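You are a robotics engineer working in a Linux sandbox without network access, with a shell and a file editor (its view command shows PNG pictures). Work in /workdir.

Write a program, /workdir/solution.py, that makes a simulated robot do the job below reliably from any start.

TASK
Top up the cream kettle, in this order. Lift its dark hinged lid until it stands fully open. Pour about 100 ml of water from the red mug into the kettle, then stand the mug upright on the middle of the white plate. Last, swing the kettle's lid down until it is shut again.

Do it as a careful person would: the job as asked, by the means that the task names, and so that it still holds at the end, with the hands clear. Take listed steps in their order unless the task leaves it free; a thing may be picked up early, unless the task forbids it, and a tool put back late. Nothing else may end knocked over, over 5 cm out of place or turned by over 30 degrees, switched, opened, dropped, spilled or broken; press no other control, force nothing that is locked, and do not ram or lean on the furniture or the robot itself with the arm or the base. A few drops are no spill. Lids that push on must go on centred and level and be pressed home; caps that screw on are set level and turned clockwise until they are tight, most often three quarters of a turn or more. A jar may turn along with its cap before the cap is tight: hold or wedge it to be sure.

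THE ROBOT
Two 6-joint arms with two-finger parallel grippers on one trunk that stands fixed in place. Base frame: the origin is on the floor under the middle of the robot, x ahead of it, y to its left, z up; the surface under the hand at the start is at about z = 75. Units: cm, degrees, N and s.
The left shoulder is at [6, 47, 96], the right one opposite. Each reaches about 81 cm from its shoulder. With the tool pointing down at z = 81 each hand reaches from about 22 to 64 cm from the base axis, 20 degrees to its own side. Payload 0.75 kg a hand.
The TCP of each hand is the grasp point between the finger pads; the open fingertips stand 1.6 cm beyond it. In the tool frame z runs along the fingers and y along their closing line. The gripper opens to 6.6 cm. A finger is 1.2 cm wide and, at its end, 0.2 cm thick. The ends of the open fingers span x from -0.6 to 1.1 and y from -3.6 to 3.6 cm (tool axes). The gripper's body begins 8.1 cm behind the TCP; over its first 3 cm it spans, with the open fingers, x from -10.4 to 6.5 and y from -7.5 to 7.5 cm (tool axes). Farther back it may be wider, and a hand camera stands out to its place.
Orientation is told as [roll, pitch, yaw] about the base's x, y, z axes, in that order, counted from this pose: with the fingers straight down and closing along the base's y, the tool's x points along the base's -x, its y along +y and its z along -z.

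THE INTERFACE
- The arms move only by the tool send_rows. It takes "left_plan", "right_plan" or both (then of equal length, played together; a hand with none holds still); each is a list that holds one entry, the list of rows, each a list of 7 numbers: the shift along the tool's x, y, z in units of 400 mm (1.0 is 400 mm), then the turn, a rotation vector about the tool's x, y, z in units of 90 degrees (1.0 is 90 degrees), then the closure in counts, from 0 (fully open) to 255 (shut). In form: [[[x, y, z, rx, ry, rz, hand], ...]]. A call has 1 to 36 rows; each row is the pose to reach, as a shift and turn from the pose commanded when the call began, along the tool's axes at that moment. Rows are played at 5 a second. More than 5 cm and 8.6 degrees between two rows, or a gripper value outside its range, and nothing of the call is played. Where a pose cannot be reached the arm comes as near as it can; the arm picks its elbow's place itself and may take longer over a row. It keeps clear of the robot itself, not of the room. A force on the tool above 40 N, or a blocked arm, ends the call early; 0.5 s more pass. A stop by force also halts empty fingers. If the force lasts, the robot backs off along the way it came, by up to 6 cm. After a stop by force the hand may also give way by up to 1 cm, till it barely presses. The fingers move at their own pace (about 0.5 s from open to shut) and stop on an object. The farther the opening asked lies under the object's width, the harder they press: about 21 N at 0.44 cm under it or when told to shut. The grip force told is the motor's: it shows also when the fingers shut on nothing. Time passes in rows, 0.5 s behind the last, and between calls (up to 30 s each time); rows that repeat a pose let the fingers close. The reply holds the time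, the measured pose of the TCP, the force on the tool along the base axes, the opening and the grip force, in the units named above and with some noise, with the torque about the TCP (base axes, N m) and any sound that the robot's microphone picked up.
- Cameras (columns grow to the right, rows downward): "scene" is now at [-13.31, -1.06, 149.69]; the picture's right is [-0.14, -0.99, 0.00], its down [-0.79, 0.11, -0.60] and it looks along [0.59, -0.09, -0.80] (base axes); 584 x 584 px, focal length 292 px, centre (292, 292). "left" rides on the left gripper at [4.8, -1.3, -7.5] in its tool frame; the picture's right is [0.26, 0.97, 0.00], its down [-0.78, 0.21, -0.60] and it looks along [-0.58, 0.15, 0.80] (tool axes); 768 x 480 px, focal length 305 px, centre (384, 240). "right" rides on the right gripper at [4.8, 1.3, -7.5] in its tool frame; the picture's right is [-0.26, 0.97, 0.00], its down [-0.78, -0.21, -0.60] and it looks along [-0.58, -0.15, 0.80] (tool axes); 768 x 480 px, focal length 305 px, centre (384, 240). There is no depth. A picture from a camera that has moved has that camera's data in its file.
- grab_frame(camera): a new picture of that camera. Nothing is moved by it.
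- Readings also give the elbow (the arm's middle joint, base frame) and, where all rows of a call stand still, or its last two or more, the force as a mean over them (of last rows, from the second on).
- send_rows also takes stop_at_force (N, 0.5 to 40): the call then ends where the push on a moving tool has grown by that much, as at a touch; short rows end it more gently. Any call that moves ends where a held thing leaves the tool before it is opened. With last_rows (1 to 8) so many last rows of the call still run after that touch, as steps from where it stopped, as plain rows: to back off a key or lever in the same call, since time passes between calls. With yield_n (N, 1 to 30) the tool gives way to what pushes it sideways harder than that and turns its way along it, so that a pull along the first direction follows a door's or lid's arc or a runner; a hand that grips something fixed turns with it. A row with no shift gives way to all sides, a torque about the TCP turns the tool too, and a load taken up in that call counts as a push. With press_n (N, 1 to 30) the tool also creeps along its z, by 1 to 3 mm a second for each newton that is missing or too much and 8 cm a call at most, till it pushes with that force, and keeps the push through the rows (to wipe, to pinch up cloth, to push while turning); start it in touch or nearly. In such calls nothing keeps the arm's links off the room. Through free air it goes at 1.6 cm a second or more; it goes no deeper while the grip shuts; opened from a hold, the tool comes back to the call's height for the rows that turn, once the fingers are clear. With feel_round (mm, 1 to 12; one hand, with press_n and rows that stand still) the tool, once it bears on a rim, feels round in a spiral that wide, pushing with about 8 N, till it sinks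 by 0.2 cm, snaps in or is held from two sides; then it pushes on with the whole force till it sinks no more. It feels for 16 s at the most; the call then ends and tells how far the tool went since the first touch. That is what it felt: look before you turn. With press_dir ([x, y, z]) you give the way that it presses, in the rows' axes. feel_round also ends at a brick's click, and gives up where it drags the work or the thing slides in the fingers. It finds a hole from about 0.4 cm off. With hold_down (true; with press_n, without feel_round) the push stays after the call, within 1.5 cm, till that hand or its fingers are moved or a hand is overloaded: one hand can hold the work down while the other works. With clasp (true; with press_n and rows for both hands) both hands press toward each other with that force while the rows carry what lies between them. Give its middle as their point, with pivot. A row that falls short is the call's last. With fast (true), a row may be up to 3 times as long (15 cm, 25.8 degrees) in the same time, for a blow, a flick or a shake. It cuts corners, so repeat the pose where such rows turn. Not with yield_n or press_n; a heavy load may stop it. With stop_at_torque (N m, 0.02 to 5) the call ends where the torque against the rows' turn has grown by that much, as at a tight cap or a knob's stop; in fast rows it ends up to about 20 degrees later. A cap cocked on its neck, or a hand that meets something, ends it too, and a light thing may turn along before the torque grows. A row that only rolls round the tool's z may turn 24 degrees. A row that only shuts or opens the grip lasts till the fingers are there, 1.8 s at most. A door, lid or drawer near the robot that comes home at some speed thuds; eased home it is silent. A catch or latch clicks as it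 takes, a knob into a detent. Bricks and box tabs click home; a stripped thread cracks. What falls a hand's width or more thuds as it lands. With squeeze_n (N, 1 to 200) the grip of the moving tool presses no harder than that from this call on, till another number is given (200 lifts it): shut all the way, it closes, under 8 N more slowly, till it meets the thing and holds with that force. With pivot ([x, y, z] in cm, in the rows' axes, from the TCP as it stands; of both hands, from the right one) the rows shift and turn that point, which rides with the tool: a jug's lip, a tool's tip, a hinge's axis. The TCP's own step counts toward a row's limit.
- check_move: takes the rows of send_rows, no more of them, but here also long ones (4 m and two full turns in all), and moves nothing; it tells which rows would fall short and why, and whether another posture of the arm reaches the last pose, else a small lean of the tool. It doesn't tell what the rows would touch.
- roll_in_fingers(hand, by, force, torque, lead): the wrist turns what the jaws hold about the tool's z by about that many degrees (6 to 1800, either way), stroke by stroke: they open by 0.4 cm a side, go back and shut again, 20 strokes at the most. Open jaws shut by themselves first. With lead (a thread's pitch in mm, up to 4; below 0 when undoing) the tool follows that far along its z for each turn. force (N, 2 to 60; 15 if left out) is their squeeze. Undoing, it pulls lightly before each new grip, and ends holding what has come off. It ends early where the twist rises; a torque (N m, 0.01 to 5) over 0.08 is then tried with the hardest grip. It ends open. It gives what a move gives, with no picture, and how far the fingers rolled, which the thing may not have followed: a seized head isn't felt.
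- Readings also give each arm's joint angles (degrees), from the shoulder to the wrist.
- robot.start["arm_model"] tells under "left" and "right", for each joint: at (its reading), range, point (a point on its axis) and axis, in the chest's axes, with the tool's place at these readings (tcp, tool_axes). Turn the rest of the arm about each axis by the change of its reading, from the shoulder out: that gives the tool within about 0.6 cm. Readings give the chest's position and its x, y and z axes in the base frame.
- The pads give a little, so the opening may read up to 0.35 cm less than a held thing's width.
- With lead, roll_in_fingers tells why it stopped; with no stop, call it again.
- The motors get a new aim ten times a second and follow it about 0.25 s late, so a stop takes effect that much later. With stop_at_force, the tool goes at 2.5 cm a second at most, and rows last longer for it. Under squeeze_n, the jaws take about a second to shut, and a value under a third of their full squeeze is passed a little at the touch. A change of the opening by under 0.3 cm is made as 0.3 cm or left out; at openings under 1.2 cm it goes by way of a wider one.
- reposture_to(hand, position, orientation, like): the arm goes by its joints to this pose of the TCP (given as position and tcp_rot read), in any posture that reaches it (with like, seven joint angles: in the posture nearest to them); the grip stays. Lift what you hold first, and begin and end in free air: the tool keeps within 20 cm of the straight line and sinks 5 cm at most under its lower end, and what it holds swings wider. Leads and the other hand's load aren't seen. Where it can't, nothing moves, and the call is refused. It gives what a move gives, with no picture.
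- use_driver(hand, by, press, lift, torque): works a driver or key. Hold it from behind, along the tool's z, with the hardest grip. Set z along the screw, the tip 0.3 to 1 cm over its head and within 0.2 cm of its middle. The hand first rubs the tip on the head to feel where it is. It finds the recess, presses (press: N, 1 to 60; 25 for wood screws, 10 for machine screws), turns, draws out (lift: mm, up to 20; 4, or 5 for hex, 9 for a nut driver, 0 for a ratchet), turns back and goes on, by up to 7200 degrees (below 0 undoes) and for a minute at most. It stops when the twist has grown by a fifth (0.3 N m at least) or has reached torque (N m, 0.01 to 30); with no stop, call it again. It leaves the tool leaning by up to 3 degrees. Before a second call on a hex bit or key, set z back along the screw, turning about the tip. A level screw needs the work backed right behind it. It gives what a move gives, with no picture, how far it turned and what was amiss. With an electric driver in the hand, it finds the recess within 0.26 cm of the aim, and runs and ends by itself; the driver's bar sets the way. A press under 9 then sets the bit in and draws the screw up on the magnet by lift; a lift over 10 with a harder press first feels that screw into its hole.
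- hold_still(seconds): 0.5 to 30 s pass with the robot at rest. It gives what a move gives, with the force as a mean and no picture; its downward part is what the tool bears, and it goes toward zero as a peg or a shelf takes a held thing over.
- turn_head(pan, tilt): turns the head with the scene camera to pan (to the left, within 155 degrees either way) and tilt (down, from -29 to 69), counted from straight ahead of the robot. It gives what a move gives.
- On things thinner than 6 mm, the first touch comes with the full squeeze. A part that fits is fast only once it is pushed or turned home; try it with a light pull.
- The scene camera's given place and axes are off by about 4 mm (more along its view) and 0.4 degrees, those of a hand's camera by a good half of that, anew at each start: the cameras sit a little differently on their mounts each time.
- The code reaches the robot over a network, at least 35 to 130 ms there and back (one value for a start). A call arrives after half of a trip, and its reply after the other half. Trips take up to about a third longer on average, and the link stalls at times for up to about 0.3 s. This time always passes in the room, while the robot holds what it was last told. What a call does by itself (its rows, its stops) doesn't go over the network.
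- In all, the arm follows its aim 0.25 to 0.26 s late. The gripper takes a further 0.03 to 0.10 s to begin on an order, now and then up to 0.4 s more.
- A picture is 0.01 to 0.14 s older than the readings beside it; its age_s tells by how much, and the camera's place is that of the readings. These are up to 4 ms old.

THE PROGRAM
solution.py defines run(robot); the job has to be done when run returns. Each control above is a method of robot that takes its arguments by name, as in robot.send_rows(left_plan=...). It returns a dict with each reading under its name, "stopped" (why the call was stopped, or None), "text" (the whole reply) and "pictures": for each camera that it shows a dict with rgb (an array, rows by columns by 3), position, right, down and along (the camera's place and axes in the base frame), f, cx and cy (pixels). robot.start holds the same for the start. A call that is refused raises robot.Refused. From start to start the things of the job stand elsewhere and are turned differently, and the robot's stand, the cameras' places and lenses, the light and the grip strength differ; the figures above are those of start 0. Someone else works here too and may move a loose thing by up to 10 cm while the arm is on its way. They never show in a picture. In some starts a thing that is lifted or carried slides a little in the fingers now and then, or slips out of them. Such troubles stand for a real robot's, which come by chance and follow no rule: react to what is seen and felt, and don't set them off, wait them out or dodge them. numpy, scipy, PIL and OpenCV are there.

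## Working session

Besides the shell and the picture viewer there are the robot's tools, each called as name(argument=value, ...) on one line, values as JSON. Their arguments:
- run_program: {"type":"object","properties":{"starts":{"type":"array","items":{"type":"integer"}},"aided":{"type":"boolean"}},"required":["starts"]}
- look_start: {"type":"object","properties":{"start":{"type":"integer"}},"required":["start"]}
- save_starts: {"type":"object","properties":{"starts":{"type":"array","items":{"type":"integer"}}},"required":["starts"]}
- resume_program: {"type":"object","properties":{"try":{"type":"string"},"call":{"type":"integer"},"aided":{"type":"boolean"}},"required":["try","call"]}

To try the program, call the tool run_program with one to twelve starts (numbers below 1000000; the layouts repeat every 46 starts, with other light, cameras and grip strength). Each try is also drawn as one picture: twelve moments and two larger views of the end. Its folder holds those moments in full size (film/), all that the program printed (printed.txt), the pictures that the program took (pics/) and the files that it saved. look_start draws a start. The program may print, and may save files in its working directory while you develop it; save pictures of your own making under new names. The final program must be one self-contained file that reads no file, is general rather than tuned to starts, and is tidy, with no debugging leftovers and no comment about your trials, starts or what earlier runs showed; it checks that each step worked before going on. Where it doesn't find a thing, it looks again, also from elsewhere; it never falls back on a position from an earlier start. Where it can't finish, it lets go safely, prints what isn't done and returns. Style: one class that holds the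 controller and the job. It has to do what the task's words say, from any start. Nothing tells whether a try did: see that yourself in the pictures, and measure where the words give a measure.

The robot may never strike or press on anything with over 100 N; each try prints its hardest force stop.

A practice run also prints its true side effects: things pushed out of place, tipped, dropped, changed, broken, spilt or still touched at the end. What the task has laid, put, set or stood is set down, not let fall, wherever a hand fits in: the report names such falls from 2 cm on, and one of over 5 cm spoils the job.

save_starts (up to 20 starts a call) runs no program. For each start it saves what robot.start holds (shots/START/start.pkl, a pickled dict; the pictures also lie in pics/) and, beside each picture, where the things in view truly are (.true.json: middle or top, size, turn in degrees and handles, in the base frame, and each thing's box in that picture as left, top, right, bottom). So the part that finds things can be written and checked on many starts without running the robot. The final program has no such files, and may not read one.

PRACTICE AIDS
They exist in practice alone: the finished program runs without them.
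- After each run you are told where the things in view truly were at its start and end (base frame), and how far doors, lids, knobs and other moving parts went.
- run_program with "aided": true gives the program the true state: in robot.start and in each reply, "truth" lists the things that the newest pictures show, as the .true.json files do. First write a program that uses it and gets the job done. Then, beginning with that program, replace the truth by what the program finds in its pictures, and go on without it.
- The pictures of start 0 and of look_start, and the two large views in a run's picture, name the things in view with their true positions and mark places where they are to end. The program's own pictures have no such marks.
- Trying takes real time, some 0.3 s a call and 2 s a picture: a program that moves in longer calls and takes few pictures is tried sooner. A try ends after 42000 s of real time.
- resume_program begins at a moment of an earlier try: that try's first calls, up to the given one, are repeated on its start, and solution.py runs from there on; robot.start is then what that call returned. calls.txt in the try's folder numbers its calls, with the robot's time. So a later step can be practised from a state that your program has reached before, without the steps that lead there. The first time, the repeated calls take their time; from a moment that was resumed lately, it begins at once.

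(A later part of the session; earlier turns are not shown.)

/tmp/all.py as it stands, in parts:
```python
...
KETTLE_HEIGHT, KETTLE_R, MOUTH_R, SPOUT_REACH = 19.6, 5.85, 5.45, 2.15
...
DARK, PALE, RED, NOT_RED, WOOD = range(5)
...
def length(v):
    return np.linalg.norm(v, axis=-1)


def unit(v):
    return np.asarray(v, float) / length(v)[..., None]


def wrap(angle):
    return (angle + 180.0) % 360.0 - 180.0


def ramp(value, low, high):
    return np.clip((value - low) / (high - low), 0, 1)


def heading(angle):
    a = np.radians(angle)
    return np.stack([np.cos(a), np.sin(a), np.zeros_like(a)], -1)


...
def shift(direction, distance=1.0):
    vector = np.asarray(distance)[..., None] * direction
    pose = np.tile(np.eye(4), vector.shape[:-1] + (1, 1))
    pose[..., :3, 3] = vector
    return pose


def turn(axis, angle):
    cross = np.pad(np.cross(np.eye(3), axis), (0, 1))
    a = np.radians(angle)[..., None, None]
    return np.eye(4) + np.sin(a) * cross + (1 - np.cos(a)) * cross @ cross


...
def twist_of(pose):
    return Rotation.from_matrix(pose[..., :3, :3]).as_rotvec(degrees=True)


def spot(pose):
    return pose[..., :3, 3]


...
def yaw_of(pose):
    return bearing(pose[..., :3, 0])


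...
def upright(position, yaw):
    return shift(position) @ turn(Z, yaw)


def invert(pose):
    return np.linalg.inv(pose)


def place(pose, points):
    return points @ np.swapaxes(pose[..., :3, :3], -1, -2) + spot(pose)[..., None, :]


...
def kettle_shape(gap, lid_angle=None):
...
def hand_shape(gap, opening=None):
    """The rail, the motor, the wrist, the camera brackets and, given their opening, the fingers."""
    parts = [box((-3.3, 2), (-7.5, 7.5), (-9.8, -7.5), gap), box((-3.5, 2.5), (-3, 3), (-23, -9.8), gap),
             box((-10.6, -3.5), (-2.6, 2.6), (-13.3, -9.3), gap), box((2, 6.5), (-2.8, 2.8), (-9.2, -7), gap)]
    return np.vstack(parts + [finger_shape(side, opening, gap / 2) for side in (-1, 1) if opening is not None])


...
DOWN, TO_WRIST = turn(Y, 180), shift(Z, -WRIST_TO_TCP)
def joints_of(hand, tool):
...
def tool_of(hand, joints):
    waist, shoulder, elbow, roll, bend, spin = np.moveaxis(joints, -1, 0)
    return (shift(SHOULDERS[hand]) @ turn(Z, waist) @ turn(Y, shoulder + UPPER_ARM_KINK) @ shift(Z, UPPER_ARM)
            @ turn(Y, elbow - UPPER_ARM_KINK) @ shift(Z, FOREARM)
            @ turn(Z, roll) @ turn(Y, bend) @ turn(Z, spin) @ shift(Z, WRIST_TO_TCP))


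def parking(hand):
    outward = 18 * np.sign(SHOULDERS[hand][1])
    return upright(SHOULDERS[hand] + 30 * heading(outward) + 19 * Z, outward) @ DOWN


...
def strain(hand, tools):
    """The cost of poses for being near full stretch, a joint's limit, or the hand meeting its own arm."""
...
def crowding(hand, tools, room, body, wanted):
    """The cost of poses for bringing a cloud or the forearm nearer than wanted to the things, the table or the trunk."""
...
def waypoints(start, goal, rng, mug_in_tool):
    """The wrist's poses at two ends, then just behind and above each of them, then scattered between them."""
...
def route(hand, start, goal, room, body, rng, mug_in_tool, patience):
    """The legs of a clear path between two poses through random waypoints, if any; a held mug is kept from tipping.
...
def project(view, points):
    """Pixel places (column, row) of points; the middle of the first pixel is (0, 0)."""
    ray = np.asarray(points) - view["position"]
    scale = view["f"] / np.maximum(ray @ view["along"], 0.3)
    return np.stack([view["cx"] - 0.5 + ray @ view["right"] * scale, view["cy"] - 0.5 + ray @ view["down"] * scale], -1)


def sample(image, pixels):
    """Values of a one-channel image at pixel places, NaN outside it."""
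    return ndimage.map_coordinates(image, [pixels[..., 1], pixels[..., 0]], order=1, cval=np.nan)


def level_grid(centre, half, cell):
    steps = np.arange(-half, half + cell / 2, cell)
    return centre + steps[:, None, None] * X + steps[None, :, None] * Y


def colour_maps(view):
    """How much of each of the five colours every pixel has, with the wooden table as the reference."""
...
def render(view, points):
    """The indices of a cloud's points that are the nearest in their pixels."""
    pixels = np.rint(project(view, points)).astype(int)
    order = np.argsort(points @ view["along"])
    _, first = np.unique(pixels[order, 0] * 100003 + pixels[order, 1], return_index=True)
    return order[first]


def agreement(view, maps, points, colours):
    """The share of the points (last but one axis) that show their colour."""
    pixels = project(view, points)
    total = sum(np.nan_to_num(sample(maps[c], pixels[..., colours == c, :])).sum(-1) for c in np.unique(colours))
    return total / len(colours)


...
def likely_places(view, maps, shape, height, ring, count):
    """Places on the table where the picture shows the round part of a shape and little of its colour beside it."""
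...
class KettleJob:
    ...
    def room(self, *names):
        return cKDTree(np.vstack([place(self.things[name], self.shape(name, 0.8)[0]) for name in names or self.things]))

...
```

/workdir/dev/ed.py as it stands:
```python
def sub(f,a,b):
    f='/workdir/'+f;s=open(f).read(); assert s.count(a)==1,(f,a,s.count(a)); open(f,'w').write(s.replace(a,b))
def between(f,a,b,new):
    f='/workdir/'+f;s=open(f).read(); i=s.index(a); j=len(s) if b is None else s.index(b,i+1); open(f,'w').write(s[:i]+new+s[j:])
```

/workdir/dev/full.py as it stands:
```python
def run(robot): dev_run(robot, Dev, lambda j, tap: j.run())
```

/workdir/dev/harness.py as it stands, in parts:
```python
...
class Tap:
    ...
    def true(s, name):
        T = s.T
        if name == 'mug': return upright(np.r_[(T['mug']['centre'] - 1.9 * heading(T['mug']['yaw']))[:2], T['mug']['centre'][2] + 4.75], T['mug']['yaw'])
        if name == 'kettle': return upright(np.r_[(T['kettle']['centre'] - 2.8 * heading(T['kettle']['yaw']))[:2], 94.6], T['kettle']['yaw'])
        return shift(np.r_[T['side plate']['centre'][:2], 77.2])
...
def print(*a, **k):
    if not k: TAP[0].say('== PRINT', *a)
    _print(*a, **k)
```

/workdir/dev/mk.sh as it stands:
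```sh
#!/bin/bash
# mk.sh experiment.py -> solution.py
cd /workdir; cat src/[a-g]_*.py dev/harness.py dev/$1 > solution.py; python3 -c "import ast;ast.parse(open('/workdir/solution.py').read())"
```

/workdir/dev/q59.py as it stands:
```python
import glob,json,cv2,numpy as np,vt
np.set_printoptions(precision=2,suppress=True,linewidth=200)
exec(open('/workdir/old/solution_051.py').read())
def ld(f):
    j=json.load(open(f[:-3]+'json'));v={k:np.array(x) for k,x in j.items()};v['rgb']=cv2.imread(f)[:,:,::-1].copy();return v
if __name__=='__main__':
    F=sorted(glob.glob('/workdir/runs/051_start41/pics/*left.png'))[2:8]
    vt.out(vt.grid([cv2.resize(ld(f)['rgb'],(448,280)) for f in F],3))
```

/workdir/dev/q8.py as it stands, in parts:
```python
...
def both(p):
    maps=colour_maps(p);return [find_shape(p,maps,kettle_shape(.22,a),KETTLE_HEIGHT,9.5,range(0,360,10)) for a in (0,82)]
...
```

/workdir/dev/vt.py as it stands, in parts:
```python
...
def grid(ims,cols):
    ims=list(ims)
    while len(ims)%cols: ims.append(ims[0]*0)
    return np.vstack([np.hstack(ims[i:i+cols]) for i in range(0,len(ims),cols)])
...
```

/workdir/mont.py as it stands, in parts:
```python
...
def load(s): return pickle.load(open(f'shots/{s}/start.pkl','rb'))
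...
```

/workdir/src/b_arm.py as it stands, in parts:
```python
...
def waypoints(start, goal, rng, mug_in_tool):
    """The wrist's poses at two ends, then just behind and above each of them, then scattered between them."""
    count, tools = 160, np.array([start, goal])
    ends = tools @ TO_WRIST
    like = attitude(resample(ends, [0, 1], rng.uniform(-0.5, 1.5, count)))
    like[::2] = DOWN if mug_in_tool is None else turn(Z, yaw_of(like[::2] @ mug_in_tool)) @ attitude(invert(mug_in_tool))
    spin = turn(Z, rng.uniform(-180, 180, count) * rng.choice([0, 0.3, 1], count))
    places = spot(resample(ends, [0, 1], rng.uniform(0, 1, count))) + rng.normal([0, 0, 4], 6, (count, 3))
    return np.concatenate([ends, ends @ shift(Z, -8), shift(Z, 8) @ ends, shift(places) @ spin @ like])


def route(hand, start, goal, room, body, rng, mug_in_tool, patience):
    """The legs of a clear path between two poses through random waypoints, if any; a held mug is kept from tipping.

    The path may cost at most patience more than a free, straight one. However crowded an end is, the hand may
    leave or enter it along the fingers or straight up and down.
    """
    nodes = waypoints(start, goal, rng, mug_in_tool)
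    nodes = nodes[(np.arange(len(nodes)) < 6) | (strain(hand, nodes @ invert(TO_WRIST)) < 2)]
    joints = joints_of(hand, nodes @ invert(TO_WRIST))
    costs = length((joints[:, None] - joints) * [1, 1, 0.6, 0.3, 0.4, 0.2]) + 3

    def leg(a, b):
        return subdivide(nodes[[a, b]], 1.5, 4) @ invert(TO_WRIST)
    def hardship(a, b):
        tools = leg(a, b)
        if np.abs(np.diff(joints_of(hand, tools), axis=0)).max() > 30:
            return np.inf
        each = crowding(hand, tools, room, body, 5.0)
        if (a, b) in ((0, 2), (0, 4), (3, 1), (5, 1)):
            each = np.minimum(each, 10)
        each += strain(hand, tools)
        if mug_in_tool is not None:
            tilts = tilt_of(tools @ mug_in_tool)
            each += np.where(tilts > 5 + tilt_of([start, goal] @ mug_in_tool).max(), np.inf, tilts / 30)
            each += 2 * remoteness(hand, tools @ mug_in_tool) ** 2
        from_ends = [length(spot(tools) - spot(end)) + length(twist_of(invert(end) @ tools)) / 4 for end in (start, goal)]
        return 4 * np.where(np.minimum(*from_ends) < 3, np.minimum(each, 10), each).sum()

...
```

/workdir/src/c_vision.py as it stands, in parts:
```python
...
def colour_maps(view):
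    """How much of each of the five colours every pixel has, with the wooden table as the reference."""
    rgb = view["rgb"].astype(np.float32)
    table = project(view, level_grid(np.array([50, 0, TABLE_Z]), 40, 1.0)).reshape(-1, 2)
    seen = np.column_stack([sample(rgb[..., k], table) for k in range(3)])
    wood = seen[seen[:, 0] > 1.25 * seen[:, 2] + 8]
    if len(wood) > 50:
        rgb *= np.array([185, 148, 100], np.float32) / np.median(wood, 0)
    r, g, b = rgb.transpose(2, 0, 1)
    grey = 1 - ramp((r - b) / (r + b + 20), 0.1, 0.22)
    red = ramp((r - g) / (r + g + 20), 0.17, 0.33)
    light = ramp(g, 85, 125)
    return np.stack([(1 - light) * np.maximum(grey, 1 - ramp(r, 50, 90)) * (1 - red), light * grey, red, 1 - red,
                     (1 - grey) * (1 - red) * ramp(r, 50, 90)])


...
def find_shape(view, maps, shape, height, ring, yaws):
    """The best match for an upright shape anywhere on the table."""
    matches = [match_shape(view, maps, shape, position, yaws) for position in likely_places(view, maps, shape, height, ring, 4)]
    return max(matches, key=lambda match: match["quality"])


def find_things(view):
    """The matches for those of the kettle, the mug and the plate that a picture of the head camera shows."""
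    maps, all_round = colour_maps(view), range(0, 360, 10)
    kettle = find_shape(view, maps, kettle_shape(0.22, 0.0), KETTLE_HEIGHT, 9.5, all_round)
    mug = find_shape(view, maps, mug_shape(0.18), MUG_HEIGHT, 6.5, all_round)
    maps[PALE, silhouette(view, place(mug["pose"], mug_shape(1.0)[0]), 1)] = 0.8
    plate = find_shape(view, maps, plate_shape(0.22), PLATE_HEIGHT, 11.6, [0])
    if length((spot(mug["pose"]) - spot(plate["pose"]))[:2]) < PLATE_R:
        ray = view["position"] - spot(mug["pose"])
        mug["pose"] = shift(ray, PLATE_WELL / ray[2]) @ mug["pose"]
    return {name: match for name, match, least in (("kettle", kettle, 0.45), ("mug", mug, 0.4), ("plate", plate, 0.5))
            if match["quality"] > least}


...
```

```bash
cd /workdir/dev; cat > q62.py <<'E'
import pickle,sys
from q59 import *
O=pickle.load(open('/tmp/kettles.pkl','rb'))[int(sys.argv[1])::2]
points,colours=kettle_shape(.22,0.)
def outline(view,points):
    pixels = np.rint(project(view, points)).astype(int)
    corner = pixels.min(0) - 6
    mask = np.zeros((pixels.max(0) - corner + 7)[::-1], np.uint8)
    mask[pixels[:, 1] - corner[1], pixels[:, 0] - corner[0]] = 1
    mask = cv2.morphologyEx(mask, cv2.MORPH_CLOSE, np.ones((3, 3), np.uint8))
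    rows, columns = np.nonzero(mask > cv2.erode(mask, np.ones((3, 3), np.uint8)))
    down, right = np.gradient(ndimage.gaussian_filter(mask.astype(float), 1.5))
    normals = unit(np.column_stack([right[rows, columns], down[rows, columns]]) + 1e-9)
    probes = np.column_stack([columns, rows]) + corner
    return np.array([np.nan_to_num(sample(c, probes + 1.5 * normals) - sample(c, probes - 1.5 * normals)) for c in LOG])
R=[]
for o in O:
    view=o['view'];maps=colour_maps(view);LOG=np.ascontiguousarray(np.log(view["rgb"].astype(np.float32) + 20).transpose(2, 0, 1))
    def slide(start, yaw, half, cell):
        turned = place(turn(Z, yaw), points)
        shown = render(view, start + turned)
        places = level_grid(start, half, cell).reshape(-1, 3)
        shares = agreement(view, maps, places[:, None] + turned[shown], colours[shown])
        return (shares.max() - 0.25) * len(shown), shares.max(), places[shares.argmax()],turned[shown],colours[shown]
    at=slide(spot(o['pose']),0,3.,.6)[2];rows=[]
    for yaw in range(0,360,10):
        sc,sh,a,P,C=slide(at,yaw,1.,.5);st=outline(view,a+P);e=ramp(np.abs(st).max(0),.08,.25)
        sd=outline(view,a+P[C==DARK]);d=ramp(-sd[0],.1,.4)
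        rows.append((wrap(yaw-yaw_of(o['pose'])),sc,sh,len(P),e.sum(),len(e),d.sum(),len(d)))
    R.append((o['name'],o['lid'],np.array(rows)))
pickle.dump(R,open(f'/tmp/yaws{sys.argv[1]}.pkl','wb'))
E
export OMP_NUM_THREADS=1; time (python3 q62.py 0 & python3 q62.py 1; wait); cat > q63.py <<'E'
import pickle,numpy as np
R=sum((pickle.load(open(f'/tmp/yaws{i}.pkl','rb')) for i in (0,1)),[])
def test(name,f):
    M=[]
    for n,lid,r in R:
        s=f(*r.T[1:]);g=np.abs(r[:,0])<12;b=np.abs(r[:,0])>25;M.append((round(float((s[g].max()-s[b].max())/s.std()),2),n[-11:],int(lid)))
    M.sort();print(name,M[:5],np.median([m[0] for m in M]))
test('colour',lambda sc,sh,n,e,ne,d,nd:sc)
test('outl',lambda sc,sh,n,e,ne,d,nd:e-.6*ne)
for b in (.2,.3,.4): test('dark%.1f'%b,lambda sc,sh,n,e,ne,d,nd:d-b*nd)
for w in (1,2,4): test('col+%ddark'%w,lambda sc,sh,n,e,ne,d,nd:sc+w*(d-.3*nd))
for w in (2,4): test('col+%doutl'%w,lambda sc,sh,n,e,ne,d,nd:sc+w*(e-.6*ne))
test('col*outl',lambda sc,sh,n,e,ne,d,nd:sc*e/ne)
E
python3 q63.py
```

```text
colour [(-0.51, 's41', 0), (-0.42, 's133', 0), (-0.35, '051_start41', 0), (-0.22, 's87', 0), (0.09, '3_start73:5', 0)] 1.61
outl [(-1.56, '_start102:5', 0), (-1.29, 'start56:220', 81), (-0.91, 'tart120:167', 81), (-0.74, 'start56:137', 0), (-0.64, 's19', 0)] 0.98
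dark0.2 [(0.13, 'start73:164', 81), (0.26, '1_start65:5', 0), (0.61, '051_start39', 0), (0.63, 's34', 0), (0.68, 's38', 0)] 3.12
dark0.3 [(-0.04, '1_start65:5', 0), (0.41, 's34', 0), (0.52, '051_start39', 0), (0.69, 's39', 0), (0.74, 's19', 0)] 2.78
dark0.4 [(-0.25, '1_start65:5', 0), (0.2, 's34', 0), (0.44, 's19', 0), (0.45, '051_start39', 0), (0.57, 's39', 0)] 2.38
col+1dark [(0.33, 's41', 0), (0.42, 'start73:164', 81), (0.46, 's27', 0), (0.47, '3_start73:5', 0), (0.47, 's133', 0)] 2.05
col+2dark [(0.5, 'start73:164', 81), (0.64, 's11', 0), (0.73, 's27', 0), (0.76, '3_start73:5', 0), (0.82, '051_start43', 0)] 2.29
col+4dark [(0.6, 'start73:164', 81), (0.76, 's11', 0), (0.86, '1_start65:5', 0), (0.92, '051_start39', 0), (0.94, '051_start43', 0)] 2.58
col+2outl [(0.41, 's27', 0), (0.44, '051_start43', 0), (0.44, 's11', 0), (0.45, 'start73:164', 81), (0.46, '_start103:5', 0)] 1.82
col+4outl [(0.24, 'start56:220', 81), (0.29, 'tart103:164', 81), (0.3, '051_start43', 0), (0.31, '_start102:5', 0), (0.39, '_start103:5', 0)] 1.75
col*outl [(-0.5, 'start56:220', 81), (-0.12, 's20', 0), (0.03, '_start102:5', 0), (0.08, 'tart103:164', 81), (0.23, '051_start43', 0)] 1.44
real	0m26.855s
user	0m51.610s
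sys	0m0.694s
```

```bash
cd /workdir/dev; cat >> q63.py <<'E'
print()
for a,b in ((3,2),(4,2),(4,4),(3,3)): test('both',lambda sc,sh,n,e,ne,d,nd:sc+a*(d-.25*nd)+b*(e-.6*ne))
for a in (3,4,6): test('dark',lambda sc,sh,n,e,ne,d,nd:sc+a*(d-.25*nd))
E
python3 q63.py | tail -7
```

```text
both [(0.5, 'start73:164', 81), (0.7, 's11', 0), (0.75, '051_start43', 0), (0.79, 's19', 0), (0.9, '1_start65:5', 0)] 2.45
both [(0.51, 'start73:164', 81), (0.74, 's19', 0), (0.76, '1_start65:5', 0), (0.76, 's11', 0), (0.81, '051_start43', 0)] 2.55
both [(0.46, 's19', 0), (0.55, 'start73:164', 81), (0.61, '1_start65:5', 0), (0.66, '_start102:5', 0), (0.69, '051_start43', 0)] 2.44
both [(0.53, 'start73:164', 81), (0.61, 's19', 0), (0.67, '051_start43', 0), (0.67, 's11', 0), (0.79, '1_start65:5', 0)] 2.39
dark [(0.42, 'start73:164', 81), (0.73, 's11', 0), (0.83, '3_start73:5', 0), (0.84, 's27', 0), (0.92, '051_start43', 0)] 2.53
dark [(0.43, 'start73:164', 81), (0.79, 's11', 0), (0.94, '051_start39', 0), (0.96, '1_start65:5', 0), (0.96, '3_start73:5', 0)] 2.66
dark [(0.45, 'start73:164', 81), (0.65, '1_start65:5', 0), (0.84, '051_start39', 0), (0.86, 's11', 0), (0.89, 's39', 0)] 2.82
```

```bash
cd /workdir/dev; cat > _e.py <<'E'
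from ed import *
between('src/c_vision.py','def outline_share','def likely_places','''def outline_steps(view, points):
    """How much lighter each colour channel of a picture gets outward, at the pixels of a cloud's outline."""
    pixels = np.rint(project(view, points)).astype(int)
    corner = pixels.min(0) - 6
    mask = np.zeros((pixels.max(0) - corner + 7)[::-1], np.uint8)
    mask[pixels[:, 1] - corner[1], pixels[:, 0] - corner[0]] = 1
    mask = cv2.morphologyEx(mask, cv2.MORPH_CLOSE, np.ones((3, 3), np.uint8))
    rows, columns = np.nonzero(mask > cv2.erode(mask, np.ones((3, 3), np.uint8)))
    down, right = np.gradient(ndimage.gaussian_filter(mask.astype(float), 1.5))
    inward = 1.5 * unit(np.column_stack([right[rows, columns], down[rows, columns]]) + 1e-9)
    probes = np.column_stack([columns, rows]) + corner
    return np.nan_to_num(np.log([sample(channel, probes - inward) / sample(channel, probes + inward)
                                 for channel in view["rgb"].astype(np.float32).transpose(2, 0, 1) + 20]))


def match_shape(view, maps, shape, position, yaws):
    """Slides and turns an upright shape near a place till it covers most of its colours.

    Shade looks like a dark part but has no sharp outline, so the outline of the dark parts counts too.
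    """
    points, colours = shape

    def slide(start, yaw, half, cell):
        turned = place(turn(Z, yaw), points)
        shown = render(view, start + turned)
        places = level_grid(start, half, cell).reshape(-1, 3)
        shares = agreement(view, maps, places[:, None] + turned[shown], colours[shown])
        at, dark = places[shares.argmax()], turned[shown[colours[shown] == DARK]]
        sharp = np.sum(ramp(outline_steps(view, at + dark)[0], 0.1, 0.4) - 0.27) if len(dark) else 0
        return {"score": (shares.max() - 0.25) * len(shown) + 4 * sharp, "share": shares.max(), "at": at, "yaw": yaw}

    def best_of(start, some_yaws, half, cell):
        return max((slide(start, yaw, half, cell) for yaw in some_yaws), key=lambda found: found["score"])

    best = best_of(slide(position, yaws[0], 3.0, 0.6)["at"], yaws, 1.0, 0.5)
    if len(yaws) > 1:
        best = best_of(best["at"], best["yaw"] + np.arange(-8, 9, 2), 0.6, 0.2)
    best = slide(best["at"], best["yaw"], 0.5, 0.1)
    pose = upright(best["at"], best["yaw"])
    outlined = ramp(np.abs(outline_steps(view, place(pose, points))).max(0), 0.08, 0.25).mean()
    return {"pose": pose, "quality": best["share"] * outlined}


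''')
E
python3 _e.py; grep -n '"score"' ../src/*.py | wc -l; cat > cur.py <<'E'
import glob,json,cv2,pickle,sys,os,numpy as np,vt
np.set_printoptions(precision=2,suppress=True,linewidth=200)
exec(''.join(open(f).read() for f in sorted(glob.glob('/workdir/src/[a-g]_*.py'))))
def ld(f):
    j=json.load(open(f[:-3]+'json'));v={k:np.array(x) for k,x in j.items()};v['rgb']=cv2.imread(f)[:,:,::-1].copy();return v
def layout(s):
    T={}
    for c in ['scene','left','right']:
        for t in json.load(open(f'/workdir/shots/{s}/pics/000_{c}.true.json'))['things']:
            if t['name']=='mug' and t['size'][1]!=7.8: t['name']='mug2'
            T.setdefault(t['name'],t)
    return T
def things(s):
    T=layout(s);k,m=T['kettle'],T['mug']
    return dict(kettle=upright(np.r_[(k['centre']-2.8*heading(k['yaw']))[:2],94.6],k['yaw']),mug=upright(np.r_[(m['centre']-1.9*heading(m['yaw']))[:2],84.5],m['yaw']),plate=shift(np.r_[T['side plate']['centre'][:2],77.2]))
E
cat > q64.py <<'E'
from cur import *
O=pickle.load(open('/tmp/kettles.pkl','rb'))[int(sys.argv[1])::2];R=[]
for o in O:
    v=o['view'];m=find_shape(v,colour_maps(v),kettle_shape(0.22, 0.0), KETTLE_HEIGHT, 9.5,range(0,360,10))
    R.append((o['name'],o['lid'],float(length(spot(m['pose'])-spot(o['pose']))),float(wrap(yaw_of(m['pose'])-yaw_of(o['pose']))),float(m['quality'])))
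pickle.dump(R,open(f'/tmp/k{sys.argv[1]}.pkl','wb'))
E
export OMP_NUM_THREADS=1; time (python3 q64.py 0 & python3 q64.py 1; wait); cat > q65.py <<'E'
from cur import *
R=sum((pickle.load(open(f'/tmp/k{i}.pkl','rb')) for i in (0,1)),[])
f=lambda r:'%s lid%d d%.1f y%.0f q%.2f'%r
for key in (lambda r:-r[2],lambda r:-abs(r[3]),lambda r:r[4]): print(*map(f,sorted(R,key=key)[:7]),sep=' | ')
E
python3 q65.py
```

```text
2
s41 lid0 d74.0 y-48 q0.30 | 043_start78:179 lid82 d43.0 y-106 q0.17 | 043_start102:250 lid81 d2.1 y1 q0.69 | s16 lid0 d1.7 y-0 q0.71 | s45 lid0 d1.6 y2 q0.65 | 051_start45 lid0 d1.5 y0 q0.67 | 051_start41 lid0 d1.4 y0 q0.55
043_start78:179 lid82 d43.0 y-106 q0.17 | s41 lid0 d74.0 y-48 q0.30 | s11 lid0 d0.1 y8 q0.68 | 051_start38 lid0 d0.4 y6 q0.74 | s38 lid0 d0.4 y6 q0.75 | s33 lid0 d0.7 y-5 q0.66 | s30 lid0 d0.7 y5 q0.76
043_start78:179 lid82 d43.0 y-106 q0.17 | s41 lid0 d74.0 y-48 q0.30 | s87 lid0 d0.3 y0 q0.52 | s133 lid0 d0.3 y0 q0.52 | 051_start41 lid0 d1.4 y0 q0.55 | 031_start29:173 lid81 d1.0 y-1 q0.58 | 037_start54:189 lid81 d1.0 y0 q0.60
real	2m19.406s
user	4m29.714s
sys	0m3.851s
```

```bash
cd /workdir/dev; cat > q66.py <<'E'
from cur import *
O=[o for o in pickle.load(open('/tmp/kettles.pkl','rb')) if o['name'] in('s41','043_start78:179')];ims=[]
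for o in O:
    v=o['view'];maps=colour_maps(v);c=project(v,spot(o['pose'])-7*Z).astype(int)
    crop=lambda im:cv2.resize(im[c[1]-65:c[1]+65,c[0]-65:c[0]+65],(300,300),interpolation=cv2.INTER_CUBIC)
    ims+=[crop(v['rgb']),crop((np.dstack([maps[PALE],maps[WOOD]*.4,maps[DARK]])*255).astype(np.uint8))]
    sh=kettle_shape(.22,0.);print(length(np.array(likely_places(v,maps,sh,KETTLE_HEIGHT,9.5,12))-spot(o['pose'])).round(),match_shape(v,maps,sh,spot(o['pose']),range(0,360,10))['quality'])
vt.out(vt.grid(ims,4))
E
python3 q66.py
```

```text
[89. 38. 91. 57.  6. 26. 33. 40. 79. 16. 73. 27.] 0.74178654
[78. 75. 26. 75.  1. 76. 56. 24. 26.  8. 18. 19.] 0.53067696
```

View /workdir/v/a.png

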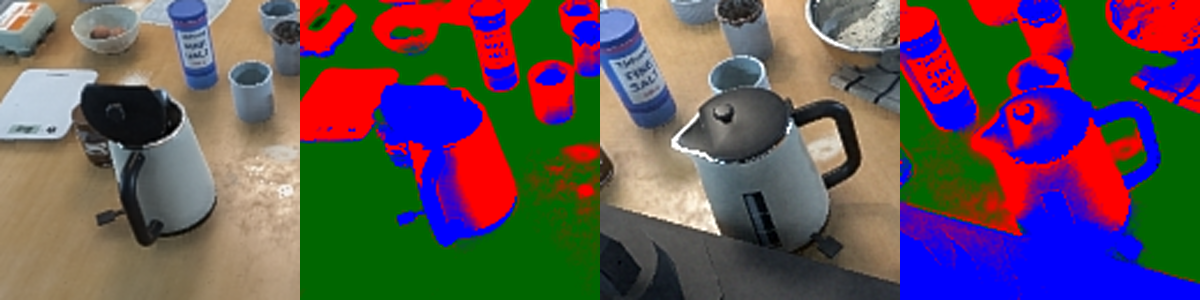

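save_starts(starts=[179,225,271,317,363,409,455,501,547,593,639,685])

```text
shots/179: start.pkl, pics/000_scene.true.json, pics/000_right.true.json, pics/000_left.true.json
shots/225: start.pkl, pics/000_scene.true.json, pics/000_right.true.json, pics/000_left.true.json
shots/271: start.pkl, pics/000_scene.true.json, pics/000_right.true.json, pics/000_left.true.json
shots/317: start.pkl, pics/000_scene.true.json, pics/000_right.true.json, pics/000_left.true.json
shots/363: start.pkl, pics/000_scene.true.json, pics/000_right.true.json, pics/000_left.true.json
shots/409: start.pkl, pics/000_scene.true.json, pics/000_right.true.json, pics/000_left.true.json
shots/455: start.pkl, pics/000_scene.true.json, pics/000_right.true.json, pics/000_left.true.json
shots/501: start.pkl, pics/000_scene.true.json, pics/000_right.true.json, pics/000_left.true.json
shots/547: start.pkl, pics/000_scene.true.json, pics/000_right.true.json, pics/000_left.true.json
shots/593: start.pkl, pics/000_scene.true.json, pics/000_right.true.json, pics/000_left.true.json
shots/639: start.pkl, pics/000_scene.true.json, pics/000_right.true.json, pics/000_left.true.json
shots/685: start.pkl, pics/000_scene.true.json, pics/000_right.true.json, pics/000_left.true.json
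```

```bash
cd /workdir/dev; python3 q61.py | head -1; cat > q67.py <<'E'
import glob,sys,pickle,numpy as np
np.set_printoptions(precision=2,suppress=True,linewidth=200)
src=''.join(open(f).read() for f in sorted(glob.glob('/workdir/src/[a-g]_*.py')))
O=pickle.load(open('/tmp/kettles.pkl','rb'))
for th in sys.argv[1:]:
    exec(src.replace('ramp(g, 85, 125)',f'ramp(g, {th})'));R=[];sh=kettle_shape(.22,0.)
    for o in O:
        v=o['view'];maps=colour_maps(v);P=np.array(likely_places(v,maps,sh,KETTLE_HEIGHT,9.5,15));d=length(P-spot(o['pose']));i=np.argmax(d<6.5)
        m=match_shape(v,maps,sh,P[i],range(0,360,10))
        R.append((i,d[i],m['quality'],length(spot(m['pose'])-spot(o['pose'])),abs(wrap(yaw_of(m['pose'])-yaw_of(o['pose'])))))
    R=np.sort(R,0);print(th,'rank',R[-6:,0],'d0',R[-3:,1],'q',R[:6,2],'d',R[-3:,3],'yaw',R[-3:,4])
E
export OMP_NUM_THREADS=1; (python3 q67.py 85,125 55,95 > /tmp/a.txt & python3 q67.py 70,110 55,115 > /tmp/b.txt; wait); cat /tmp/a.txt /tmp/b.txt
```

```text
167
85,125 rank [3. 3. 3. 3. 4. 4.] d0 [4.39 5.58 5.58] q [0.49 0.5  0.5  0.51 0.52 0.52] d [1.6  1.68 2.08] yaw [6. 6. 8.]
55,95 rank [ 7.  8.  8. 10. 10. 14.] d0 [28.2  36.91 56.6 ] q [0.05 0.19 0.25 0.26 0.34 0.36] d [31.14 39.9  60.81] yaw [ 99. 118. 148.]
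70,110 rank [4. 4. 4. 5. 5. 6.] d0 [ 4.22  4.35 54.63] q [0.15 0.51 0.51 0.52 0.52 0.52] d [ 1.64  1.87 59.36] yaw [  4.   5. 118.]
55,115 rank [ 4.  4.  5.  6.  8. 10.] d0 [ 4.92  5.21 54.63] q [0.1  0.5  0.51 0.51 0.52 0.52] d [ 1.64  1.97 58.93] yaw [  5.   8. 112.]
```

```bash
cd /workdir/dev; cat > _e.py <<'E'
from ed import *
sub('src/c_vision.py','height, ring, 4)]','height, ring, 8)]')
sub('src/c_vision.py','("kettle", kettle, 0.45)','("kettle", kettle, 0.4)')
E
python3 _e.py; cat > q68.py <<'E'
from cur import *
F=sorted(glob.glob('/workdir/runs/051_start37/pics/*left.png'));
def pose(v): return np.vstack([np.column_stack([v[k] for k in ("right","down","along","position")]),[0,0,0,1]])
j=KettleJob(type('R',(),{'start':vt.load(37)}));cam=invert(j.tool('left'))@pose(vt.load(37)['pictures']['left'])
tool=pose(ld(F[-1]))@invert(cam);tool=tool_of('left',joints_of('left',tool));j.things=things(37)
print(spot(tool),joints_of('left',tool),invert(j.things['kettle'])@tool)
pickle.dump(tool,open('/tmp/t37.pkl','wb'))
for lid in (82,3):
    j.lid_angle=lid;room=j.room();body=hand_shape(2.0,6.6)
    N=waypoints(tool,parking('left'),j.rng,None)[[0,2,4]]@invert(TO_WRIST)
    print(lid,crowding('left',N,room,body,5.),strain('left',N),[route('left',tool,parking('left'),room,body,j.rng,None,p) is not None for p in (200,600,2000)])
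vt.out(vt.grid([cv2.resize(ld(f)['rgb'],(448,280)) for f in F[-2:]],2))
E
python3 q68.py
```

```text
[ 53.81  21.9  102.56] [-38.93  34.26  51.8   31.77  89.85  91.83] [[-0.19 -0.97 -0.18 -1.74]
 [-0.83  0.25 -0.5   3.12]
 [ 0.53  0.05 -0.85  7.96]
 [ 0.    0.    0.    1.  ]]
82 [ inf 0.18 0.  ] [0.23  inf  inf] [False, False, False]
3 [0.16 0.   0.  ] [0.23  inf  inf] [True, True, True]
```

View /workdir/v/a.png

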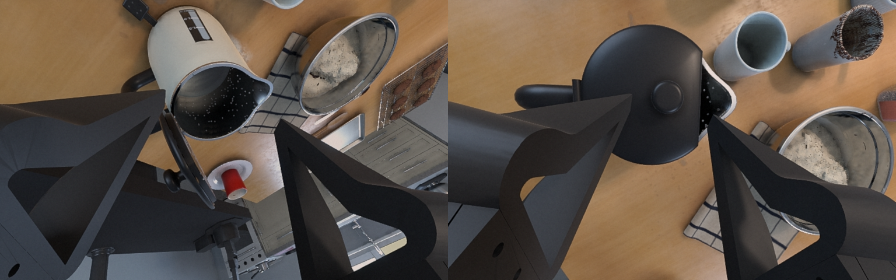

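```bash
cd /workdir/dev; cat > _e.py <<'E'
from ed import *
sub('src/b_arm.py','''"""The wrist's poses at two ends, then just behind and above each of them, then scattered between them."""''','''"""The wrist's poses at two ends, then just behind and above each of them, then round the first and between both."""''')
sub('src/b_arm.py','''    return np.concatenate([ends, ends @ shift(Z, -8), shift(Z, 8) @ ends, shift(places) @ spin @ like])''','''    sidesteps = shift(unit(rng.normal(Z, 1, (20, 3))), 5) @ ends[0]
    return np.concatenate([ends, ends @ shift(Z, -8), shift(Z, 8) @ ends, sidesteps, shift(places) @ spin @ like])''')
sub('src/b_arm.py','''    leave or enter it along the fingers or straight up and down.''','''    leave or enter it along the fingers or straight up and down; much patience lets it leave by the least crowded way.''')
sub('src/b_arm.py','''        from_ends = [length(spot(tools) - spot(end)) + length(twist_of(invert(end) @ tools)) / 4 for end in (start, goal)]
        return 4 * np.where(np.minimum(*from_ends) < 3, np.minimum(each, 10), each).sum()''','''        gone, to_go = (length(spot(tools) - spot(end)) + length(twist_of(invert(end) @ tools)) / 4 for end in (start, goal))
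        return 4 * np.where((gone < max(3, patience / 250)) | (to_go < 3), np.minimum(each, 10), each).sum()''')
E
python3 _e.py; cat > q69.py <<'E'
from cur import *
import time
tool=pickle.load(open('/tmp/t37.pkl','rb'));j=KettleJob(type('R',(),{'start':vt.load(37)}));j.things=things(37);j.lid_angle=82.;room=j.room();body=hand_shape(2.0,6.6)
for k in range(8):
    t=time.time()
    for p in (200, 350, 600, 1000, 2000, 2000):
        L=route('left',tool,parking('left'),room,body,j.rng,None,p)
        if L: break
    print(p,L and (len(L),spot(L[0][-1])-spot(tool),room.query(place(np.concatenate(L),body))[0].min(1)[:12].round(1)),round(time.time()-t,1))
E
python3 q69.py; ls *.py | tr '\n' ' ' | grep -o "\b\(sim\|fake\)[a-z0-9_]*\.py"
```

```text
1000 (3, array([ 1.71,  9.75, 15.15]), array([0.2, 0.5, 0.6, 1.5, 2.1, 2.5, 3.2, 3.9, 4.9, 5.9, 7. , 8.2])) 4.2
2000 (2, array([-8.17, 21.47, 18.26]), array([0.2, 0.2, 0. , 0.3, 0.4, 1. , 2.2, 3.6, 4.6, 5. , 5.8, 6.9])) 8.9
1000 (3, array([-1.39,  1.76,  4.47]), array([0.2, 0.3, 0.2, 0.7, 1.2, 1.2, 1.7, 2.5, 3.4, 4.4, 5.5, 5.9])) 5.1
2000 (3, array([-1.59, -0.16, 10.79]), array([0.2, 0.4, 0.8, 1.5, 2.2, 3.1, 3.9, 4.8, 5.7, 6.6, 7.5, 7.5])) 4.7
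1000 (3, array([ -7.41, -21.59,  -4.86]), array([0.2, 0.7, 1.1, 1.5, 2. , 2.6, 3.1, 3.4, 3.6, 4.1, 4.5, 4.9])) 4.1
1000 (4, array([0.8 , 2.91, 3.99]), array([0.2, 0.3, 0.7, 1.2, 2. , 2. , 2.2, 2.2, 2.3, 2.5, 2.6, 2.8])) 5.0
1000 (3, array([-0.08,  2.68,  4.22]), array([0.2, 0.2, 0.6, 1. , 1.6, 1.6, 1.5, 2. , 2.9, 3.9, 5.1, 6.3])) 4.5
600 (4, array([-2.98, -3.74,  1.46]), array([0.2, 0.6, 1. , 1.4, 1.8, 1.8, 2.2, 2.6, 3.1, 3.5, 4. , 4.5])) 3.7
```

```bash
cd /workdir/dev; grep -v -E "send_rows$|grab_frame$" ../runs/051_start{36,45}/calls.txt | cut -c1-160; ./mk.sh full.py
```

```text
../runs/051_start36/calls.txt:228 708.1 s hold_still
../runs/051_start45/calls.txt:186 582.3 s hold_still
```

run_program(starts=[36,41,45,37], aided=true)

```text
start 36: the program ran to its end; ended at 660 s after 217 calls; force stops 0; side effects: none; picture: runs/054_start36/film.png
truly, at the start (base frame, cm): kettle lid middle [53.2, 20.1, 94.9], turned to -0.0 degrees (shut 0.0, open 82.0); mug middle [30.4, -4.2, 79.7], turned 131.0 degrees; kettle middle [50.5, 21.0, 84.8], turned 162.0 degrees; side plate middle [32.1, -27.6, 76.1], turned 94.0 degrees
truly, at the end (base frame, cm): kettle lid middle [53.0, 19.7, 94.9], turned to -0.0 degrees (shut 0.0, open 82.0); mug middle [30.8, -26.6, 80.2], turned 151.0 degrees; kettle middle [50.4, 20.7, 84.8], turned 160.0 degrees; side plate middle [32.1, -27.6, 76.1], turned 94.0 degrees; lid middle [57.0, 42.0, 85.3], turned -80.0 degrees; teaspoon middle [35.0, 70.0, 75.7], turned -90.0 degrees; choc spread jar middle [57.0, 42.0, 80.5], turned -80.0 degrees
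truly, parts that move: kettle lid turns from 0 (shut) to 82 (open) degrees: -0 at the start, -0 to 82 on the way, -0 at the end; kettle switch turns from 0 (shut) to 14 (open) degrees: -0 at the start, -0 to -0 on the way, 0 at the end; kitchen scale tare button slides from 0 (shut) to 2 (open) mm: -0 at the start, -0 to -0 on the way, -0 at the end; dial turns from 0 (shut) to 355 (open) degrees: 0 at the start, 0 to 0 on the way, 0 at the end
poured about 104 ml
done

start 41: the program ran to its end; ended at 902 s after 312 calls; force stops 8, the hardest at 56 N; side effects: none; picture: runs/054_start41/film.png
truly, at the start (base frame, cm): kettle lid middle [27.3, 40.2, 94.9], turned to -0.0 degrees (shut 0.0, open 82.0); mug middle [37.9, 2.9, 79.7], turned -85.0 degrees; kettle middle [29.0, 38.0, 84.8], turned -50.0 degrees; side plate middle [53.0, -10.1, 76.1], turned 46.0 degrees; salt drum lid middle [39.6, 68.6, 92.8], turned -20.0 degrees; mug middle [44.3, 53.2, 79.8], turned 25.0 degrees; salt drum middle [39.6, 68.6, 84.0], turned -20.0 degrees; lid middle [25.2, 70.8, 85.3], turned -29.0 degrees; kettle switch middle [23.1, 30.0, 77.2], turned to -0.0 degrees (shut 0.0, open 14.0); chocolate-smeared mug middle [59.2, 60.4, 79.8], turned 6.0 degrees; choc spread jar middle [25.2, 70.8, 80.5], turned -29.0 degrees
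truly, at the end (base frame, cm): kettle lid middle [27.8, 40.4, 94.9], turned to -0.0 degrees (shut 0.0, open 82.0); mug middle [52.9, -11.6, 80.2], turned -95.0 degrees; kettle middle [29.5, 38.1, 84.8], turned -51.0 degrees; side plate middle [53.0, -10.1, 76.1], turned 46.0 degrees; salt drum lid middle [39.6, 68.6, 92.8], turned -20.0 degrees; lid middle [25.2, 70.8, 85.3], turned -29.0 degrees; salt drum middle [39.6, 68.6, 84.0], turned -20.0 degrees; mug middle [44.3, 53.2, 79.8], turned 25.0 degrees; choc spread jar middle [25.2, 70.8, 80.5], turned -29.0 degrees; chocolate-smeared mug middle [59.2, 60.4, 79.8], turned 6.0 degrees
truly, parts that move: kettle lid turns from 0 (shut) to 82 (open) degrees: -0 at the start, -0 to 82 on the way, -0 at the end; kettle switch turns from 0 (shut) to 14 (open) degrees: -0 at the start, -0 to -0 on the way, 0 at the end; kitchen scale tare button slides from 0 (shut) to 2 (open) mm: -0 at the start, -0 to -0 on the way, -0 at the end
trouble: the left arm was stopped: stopped in row 6 (left hand): the force on the tool passed its limit at 40 N (the readings are from after the stop); the commanded pose is now the measured one
trouble: the left arm was stopped: stopped in row 6 (left hand): the force on the tool passed its limit at 40 N (the readings are from after the stop); the commanded pose is now the measured one
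poured about 107 ml
trouble: the left arm was stopped: stopped in row 5 (left hand): the force on the tool passed its limit at 56 N (the readings are from after the stop); the commanded pose is now the measured one
trouble: the left arm was stopped: stopped in row 5 (left hand): the force on the tool passed its limit at 43 N (the readings are from after the stop); the commanded pose is now the measured one
trouble: the left arm was stopped: stopped in row 5 (left hand): the force on the tool passed its limit at 48 N (the readings are from after the stop); the commanded pose is now the measured one
trouble: the left arm was stopped: stopped in row 5 (left hand): the force on the tool passed its limit at 51 N (the readings are from after the stop); the commanded pose is now the measured one
trouble: the left arm was stopped: stopped in row 5 (left hand): the force on the tool passed its limit at 46 N (the readings are from after the stop); the commanded pose is now the measured one
trouble: the left arm was stopped: stopped in row 5 (left hand): the force on the tool passed its limit at 46 N (the readings are from after the stop); the commanded pose is now the measured one
not done: shut the lid

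start 45: the program ran to its end; ended at 720 s after 236 calls; force stops 0; side effects: none; picture: runs/054_start45/film.png
truly, at the start (base frame, cm): kettle lid middle [52.9, 18.4, 94.9], turned to -0.0 degrees (shut 0.0, open 82.0); mug middle [29.9, -14.5, 79.7], turned 156.0 degrees; kettle middle [50.3, 19.5, 84.8], turned 158.0 degrees; side plate middle [30.8, -39.7, 76.1], turned 8.0 degrees; teaspoon middle [35.0, 65.0, 75.7], turned -90.0 degrees
truly, at the end (base frame, cm): kettle lid middle [52.8, 18.2, 94.9], turned to -0.0 degrees (shut 0.0, open 82.0); mug middle [30.4, -41.5, 80.2], turned -107.0 degrees; kettle middle [50.2, 19.3, 84.8], turned 159.0 degrees; side plate middle [30.8, -39.7, 76.1], turned 8.0 degrees; teaspoon middle [35.0, 65.0, 75.7], turned -90.0 degrees; lid middle [57.0, 37.0, 85.3], turned -80.0 degrees
truly, parts that move: kettle lid turns from 0 (shut) to 82 (open) degrees: -0 at the start, -0 to 82 on the way, -0 at the end; dial turns from 0 (shut) to 355 (open) degrees: 0 at the start, 0 to 0 on the way, 0 at the end; kettle switch turns from 0 (shut) to 14 (open) degrees: -0 at the start, -0 to -0 on the way, 0 at the end; kitchen scale tare button slides from 0 (shut) to 2 (open) mm: -0 at the start, -0 to -0 on the way, -0 at the end
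poured about 98 ml
done

start 37: the program ran to its end; ended at 653 s after 204 calls; force stops 0; side effects: none; picture: runs/054_start37/film.png
truly, at the start (base frame, cm): kettle lid middle [53.6, 25.4, 94.9], turned to -0.0 degrees (shut 0.0, open 82.0); mug middle [32.4, 5.4, 79.7], turned -88.0 degrees; kettle middle [51.1, 26.7, 84.8], turned 154.0 degrees; side plate middle [32.5, -19.6, 76.1], turned 96.0 degrees
truly, at the end (base frame, cm): kettle lid middle [53.5, 24.9, 94.9], turned to -0.0 degrees (shut 0.0, open 82.0); mug middle [31.0, -20.7, 80.2], turned -146.0 degrees; kettle middle [51.1, 26.3, 84.8], turned 150.0 degrees; side plate middle [32.5, -19.6, 76.1], turned 96.0 degrees; lid middle [57.0, 52.0, 85.3], turned -80.0 degrees; choc spread jar middle [57.0, 52.0, 80.5], turned -80.0 degrees; teaspoon middle [35.0, 80.0, 75.7], turned -90.0 degrees
truly, parts that move: kettle lid turns from 0 (shut) to 82 (open) degrees: -0 at the start, -0 to 82 on the way, -0 at the end; kettle switch turns from 0 (shut) to 14 (open) degrees: -0 at the start, -0 to -0 on the way, 0 at the end; kitchen scale tare button slides from 0 (shut) to 2 (open) mm: -0 at the start, -0 to -0 on the way, -0 at the end
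poured about 103 ml
done
```

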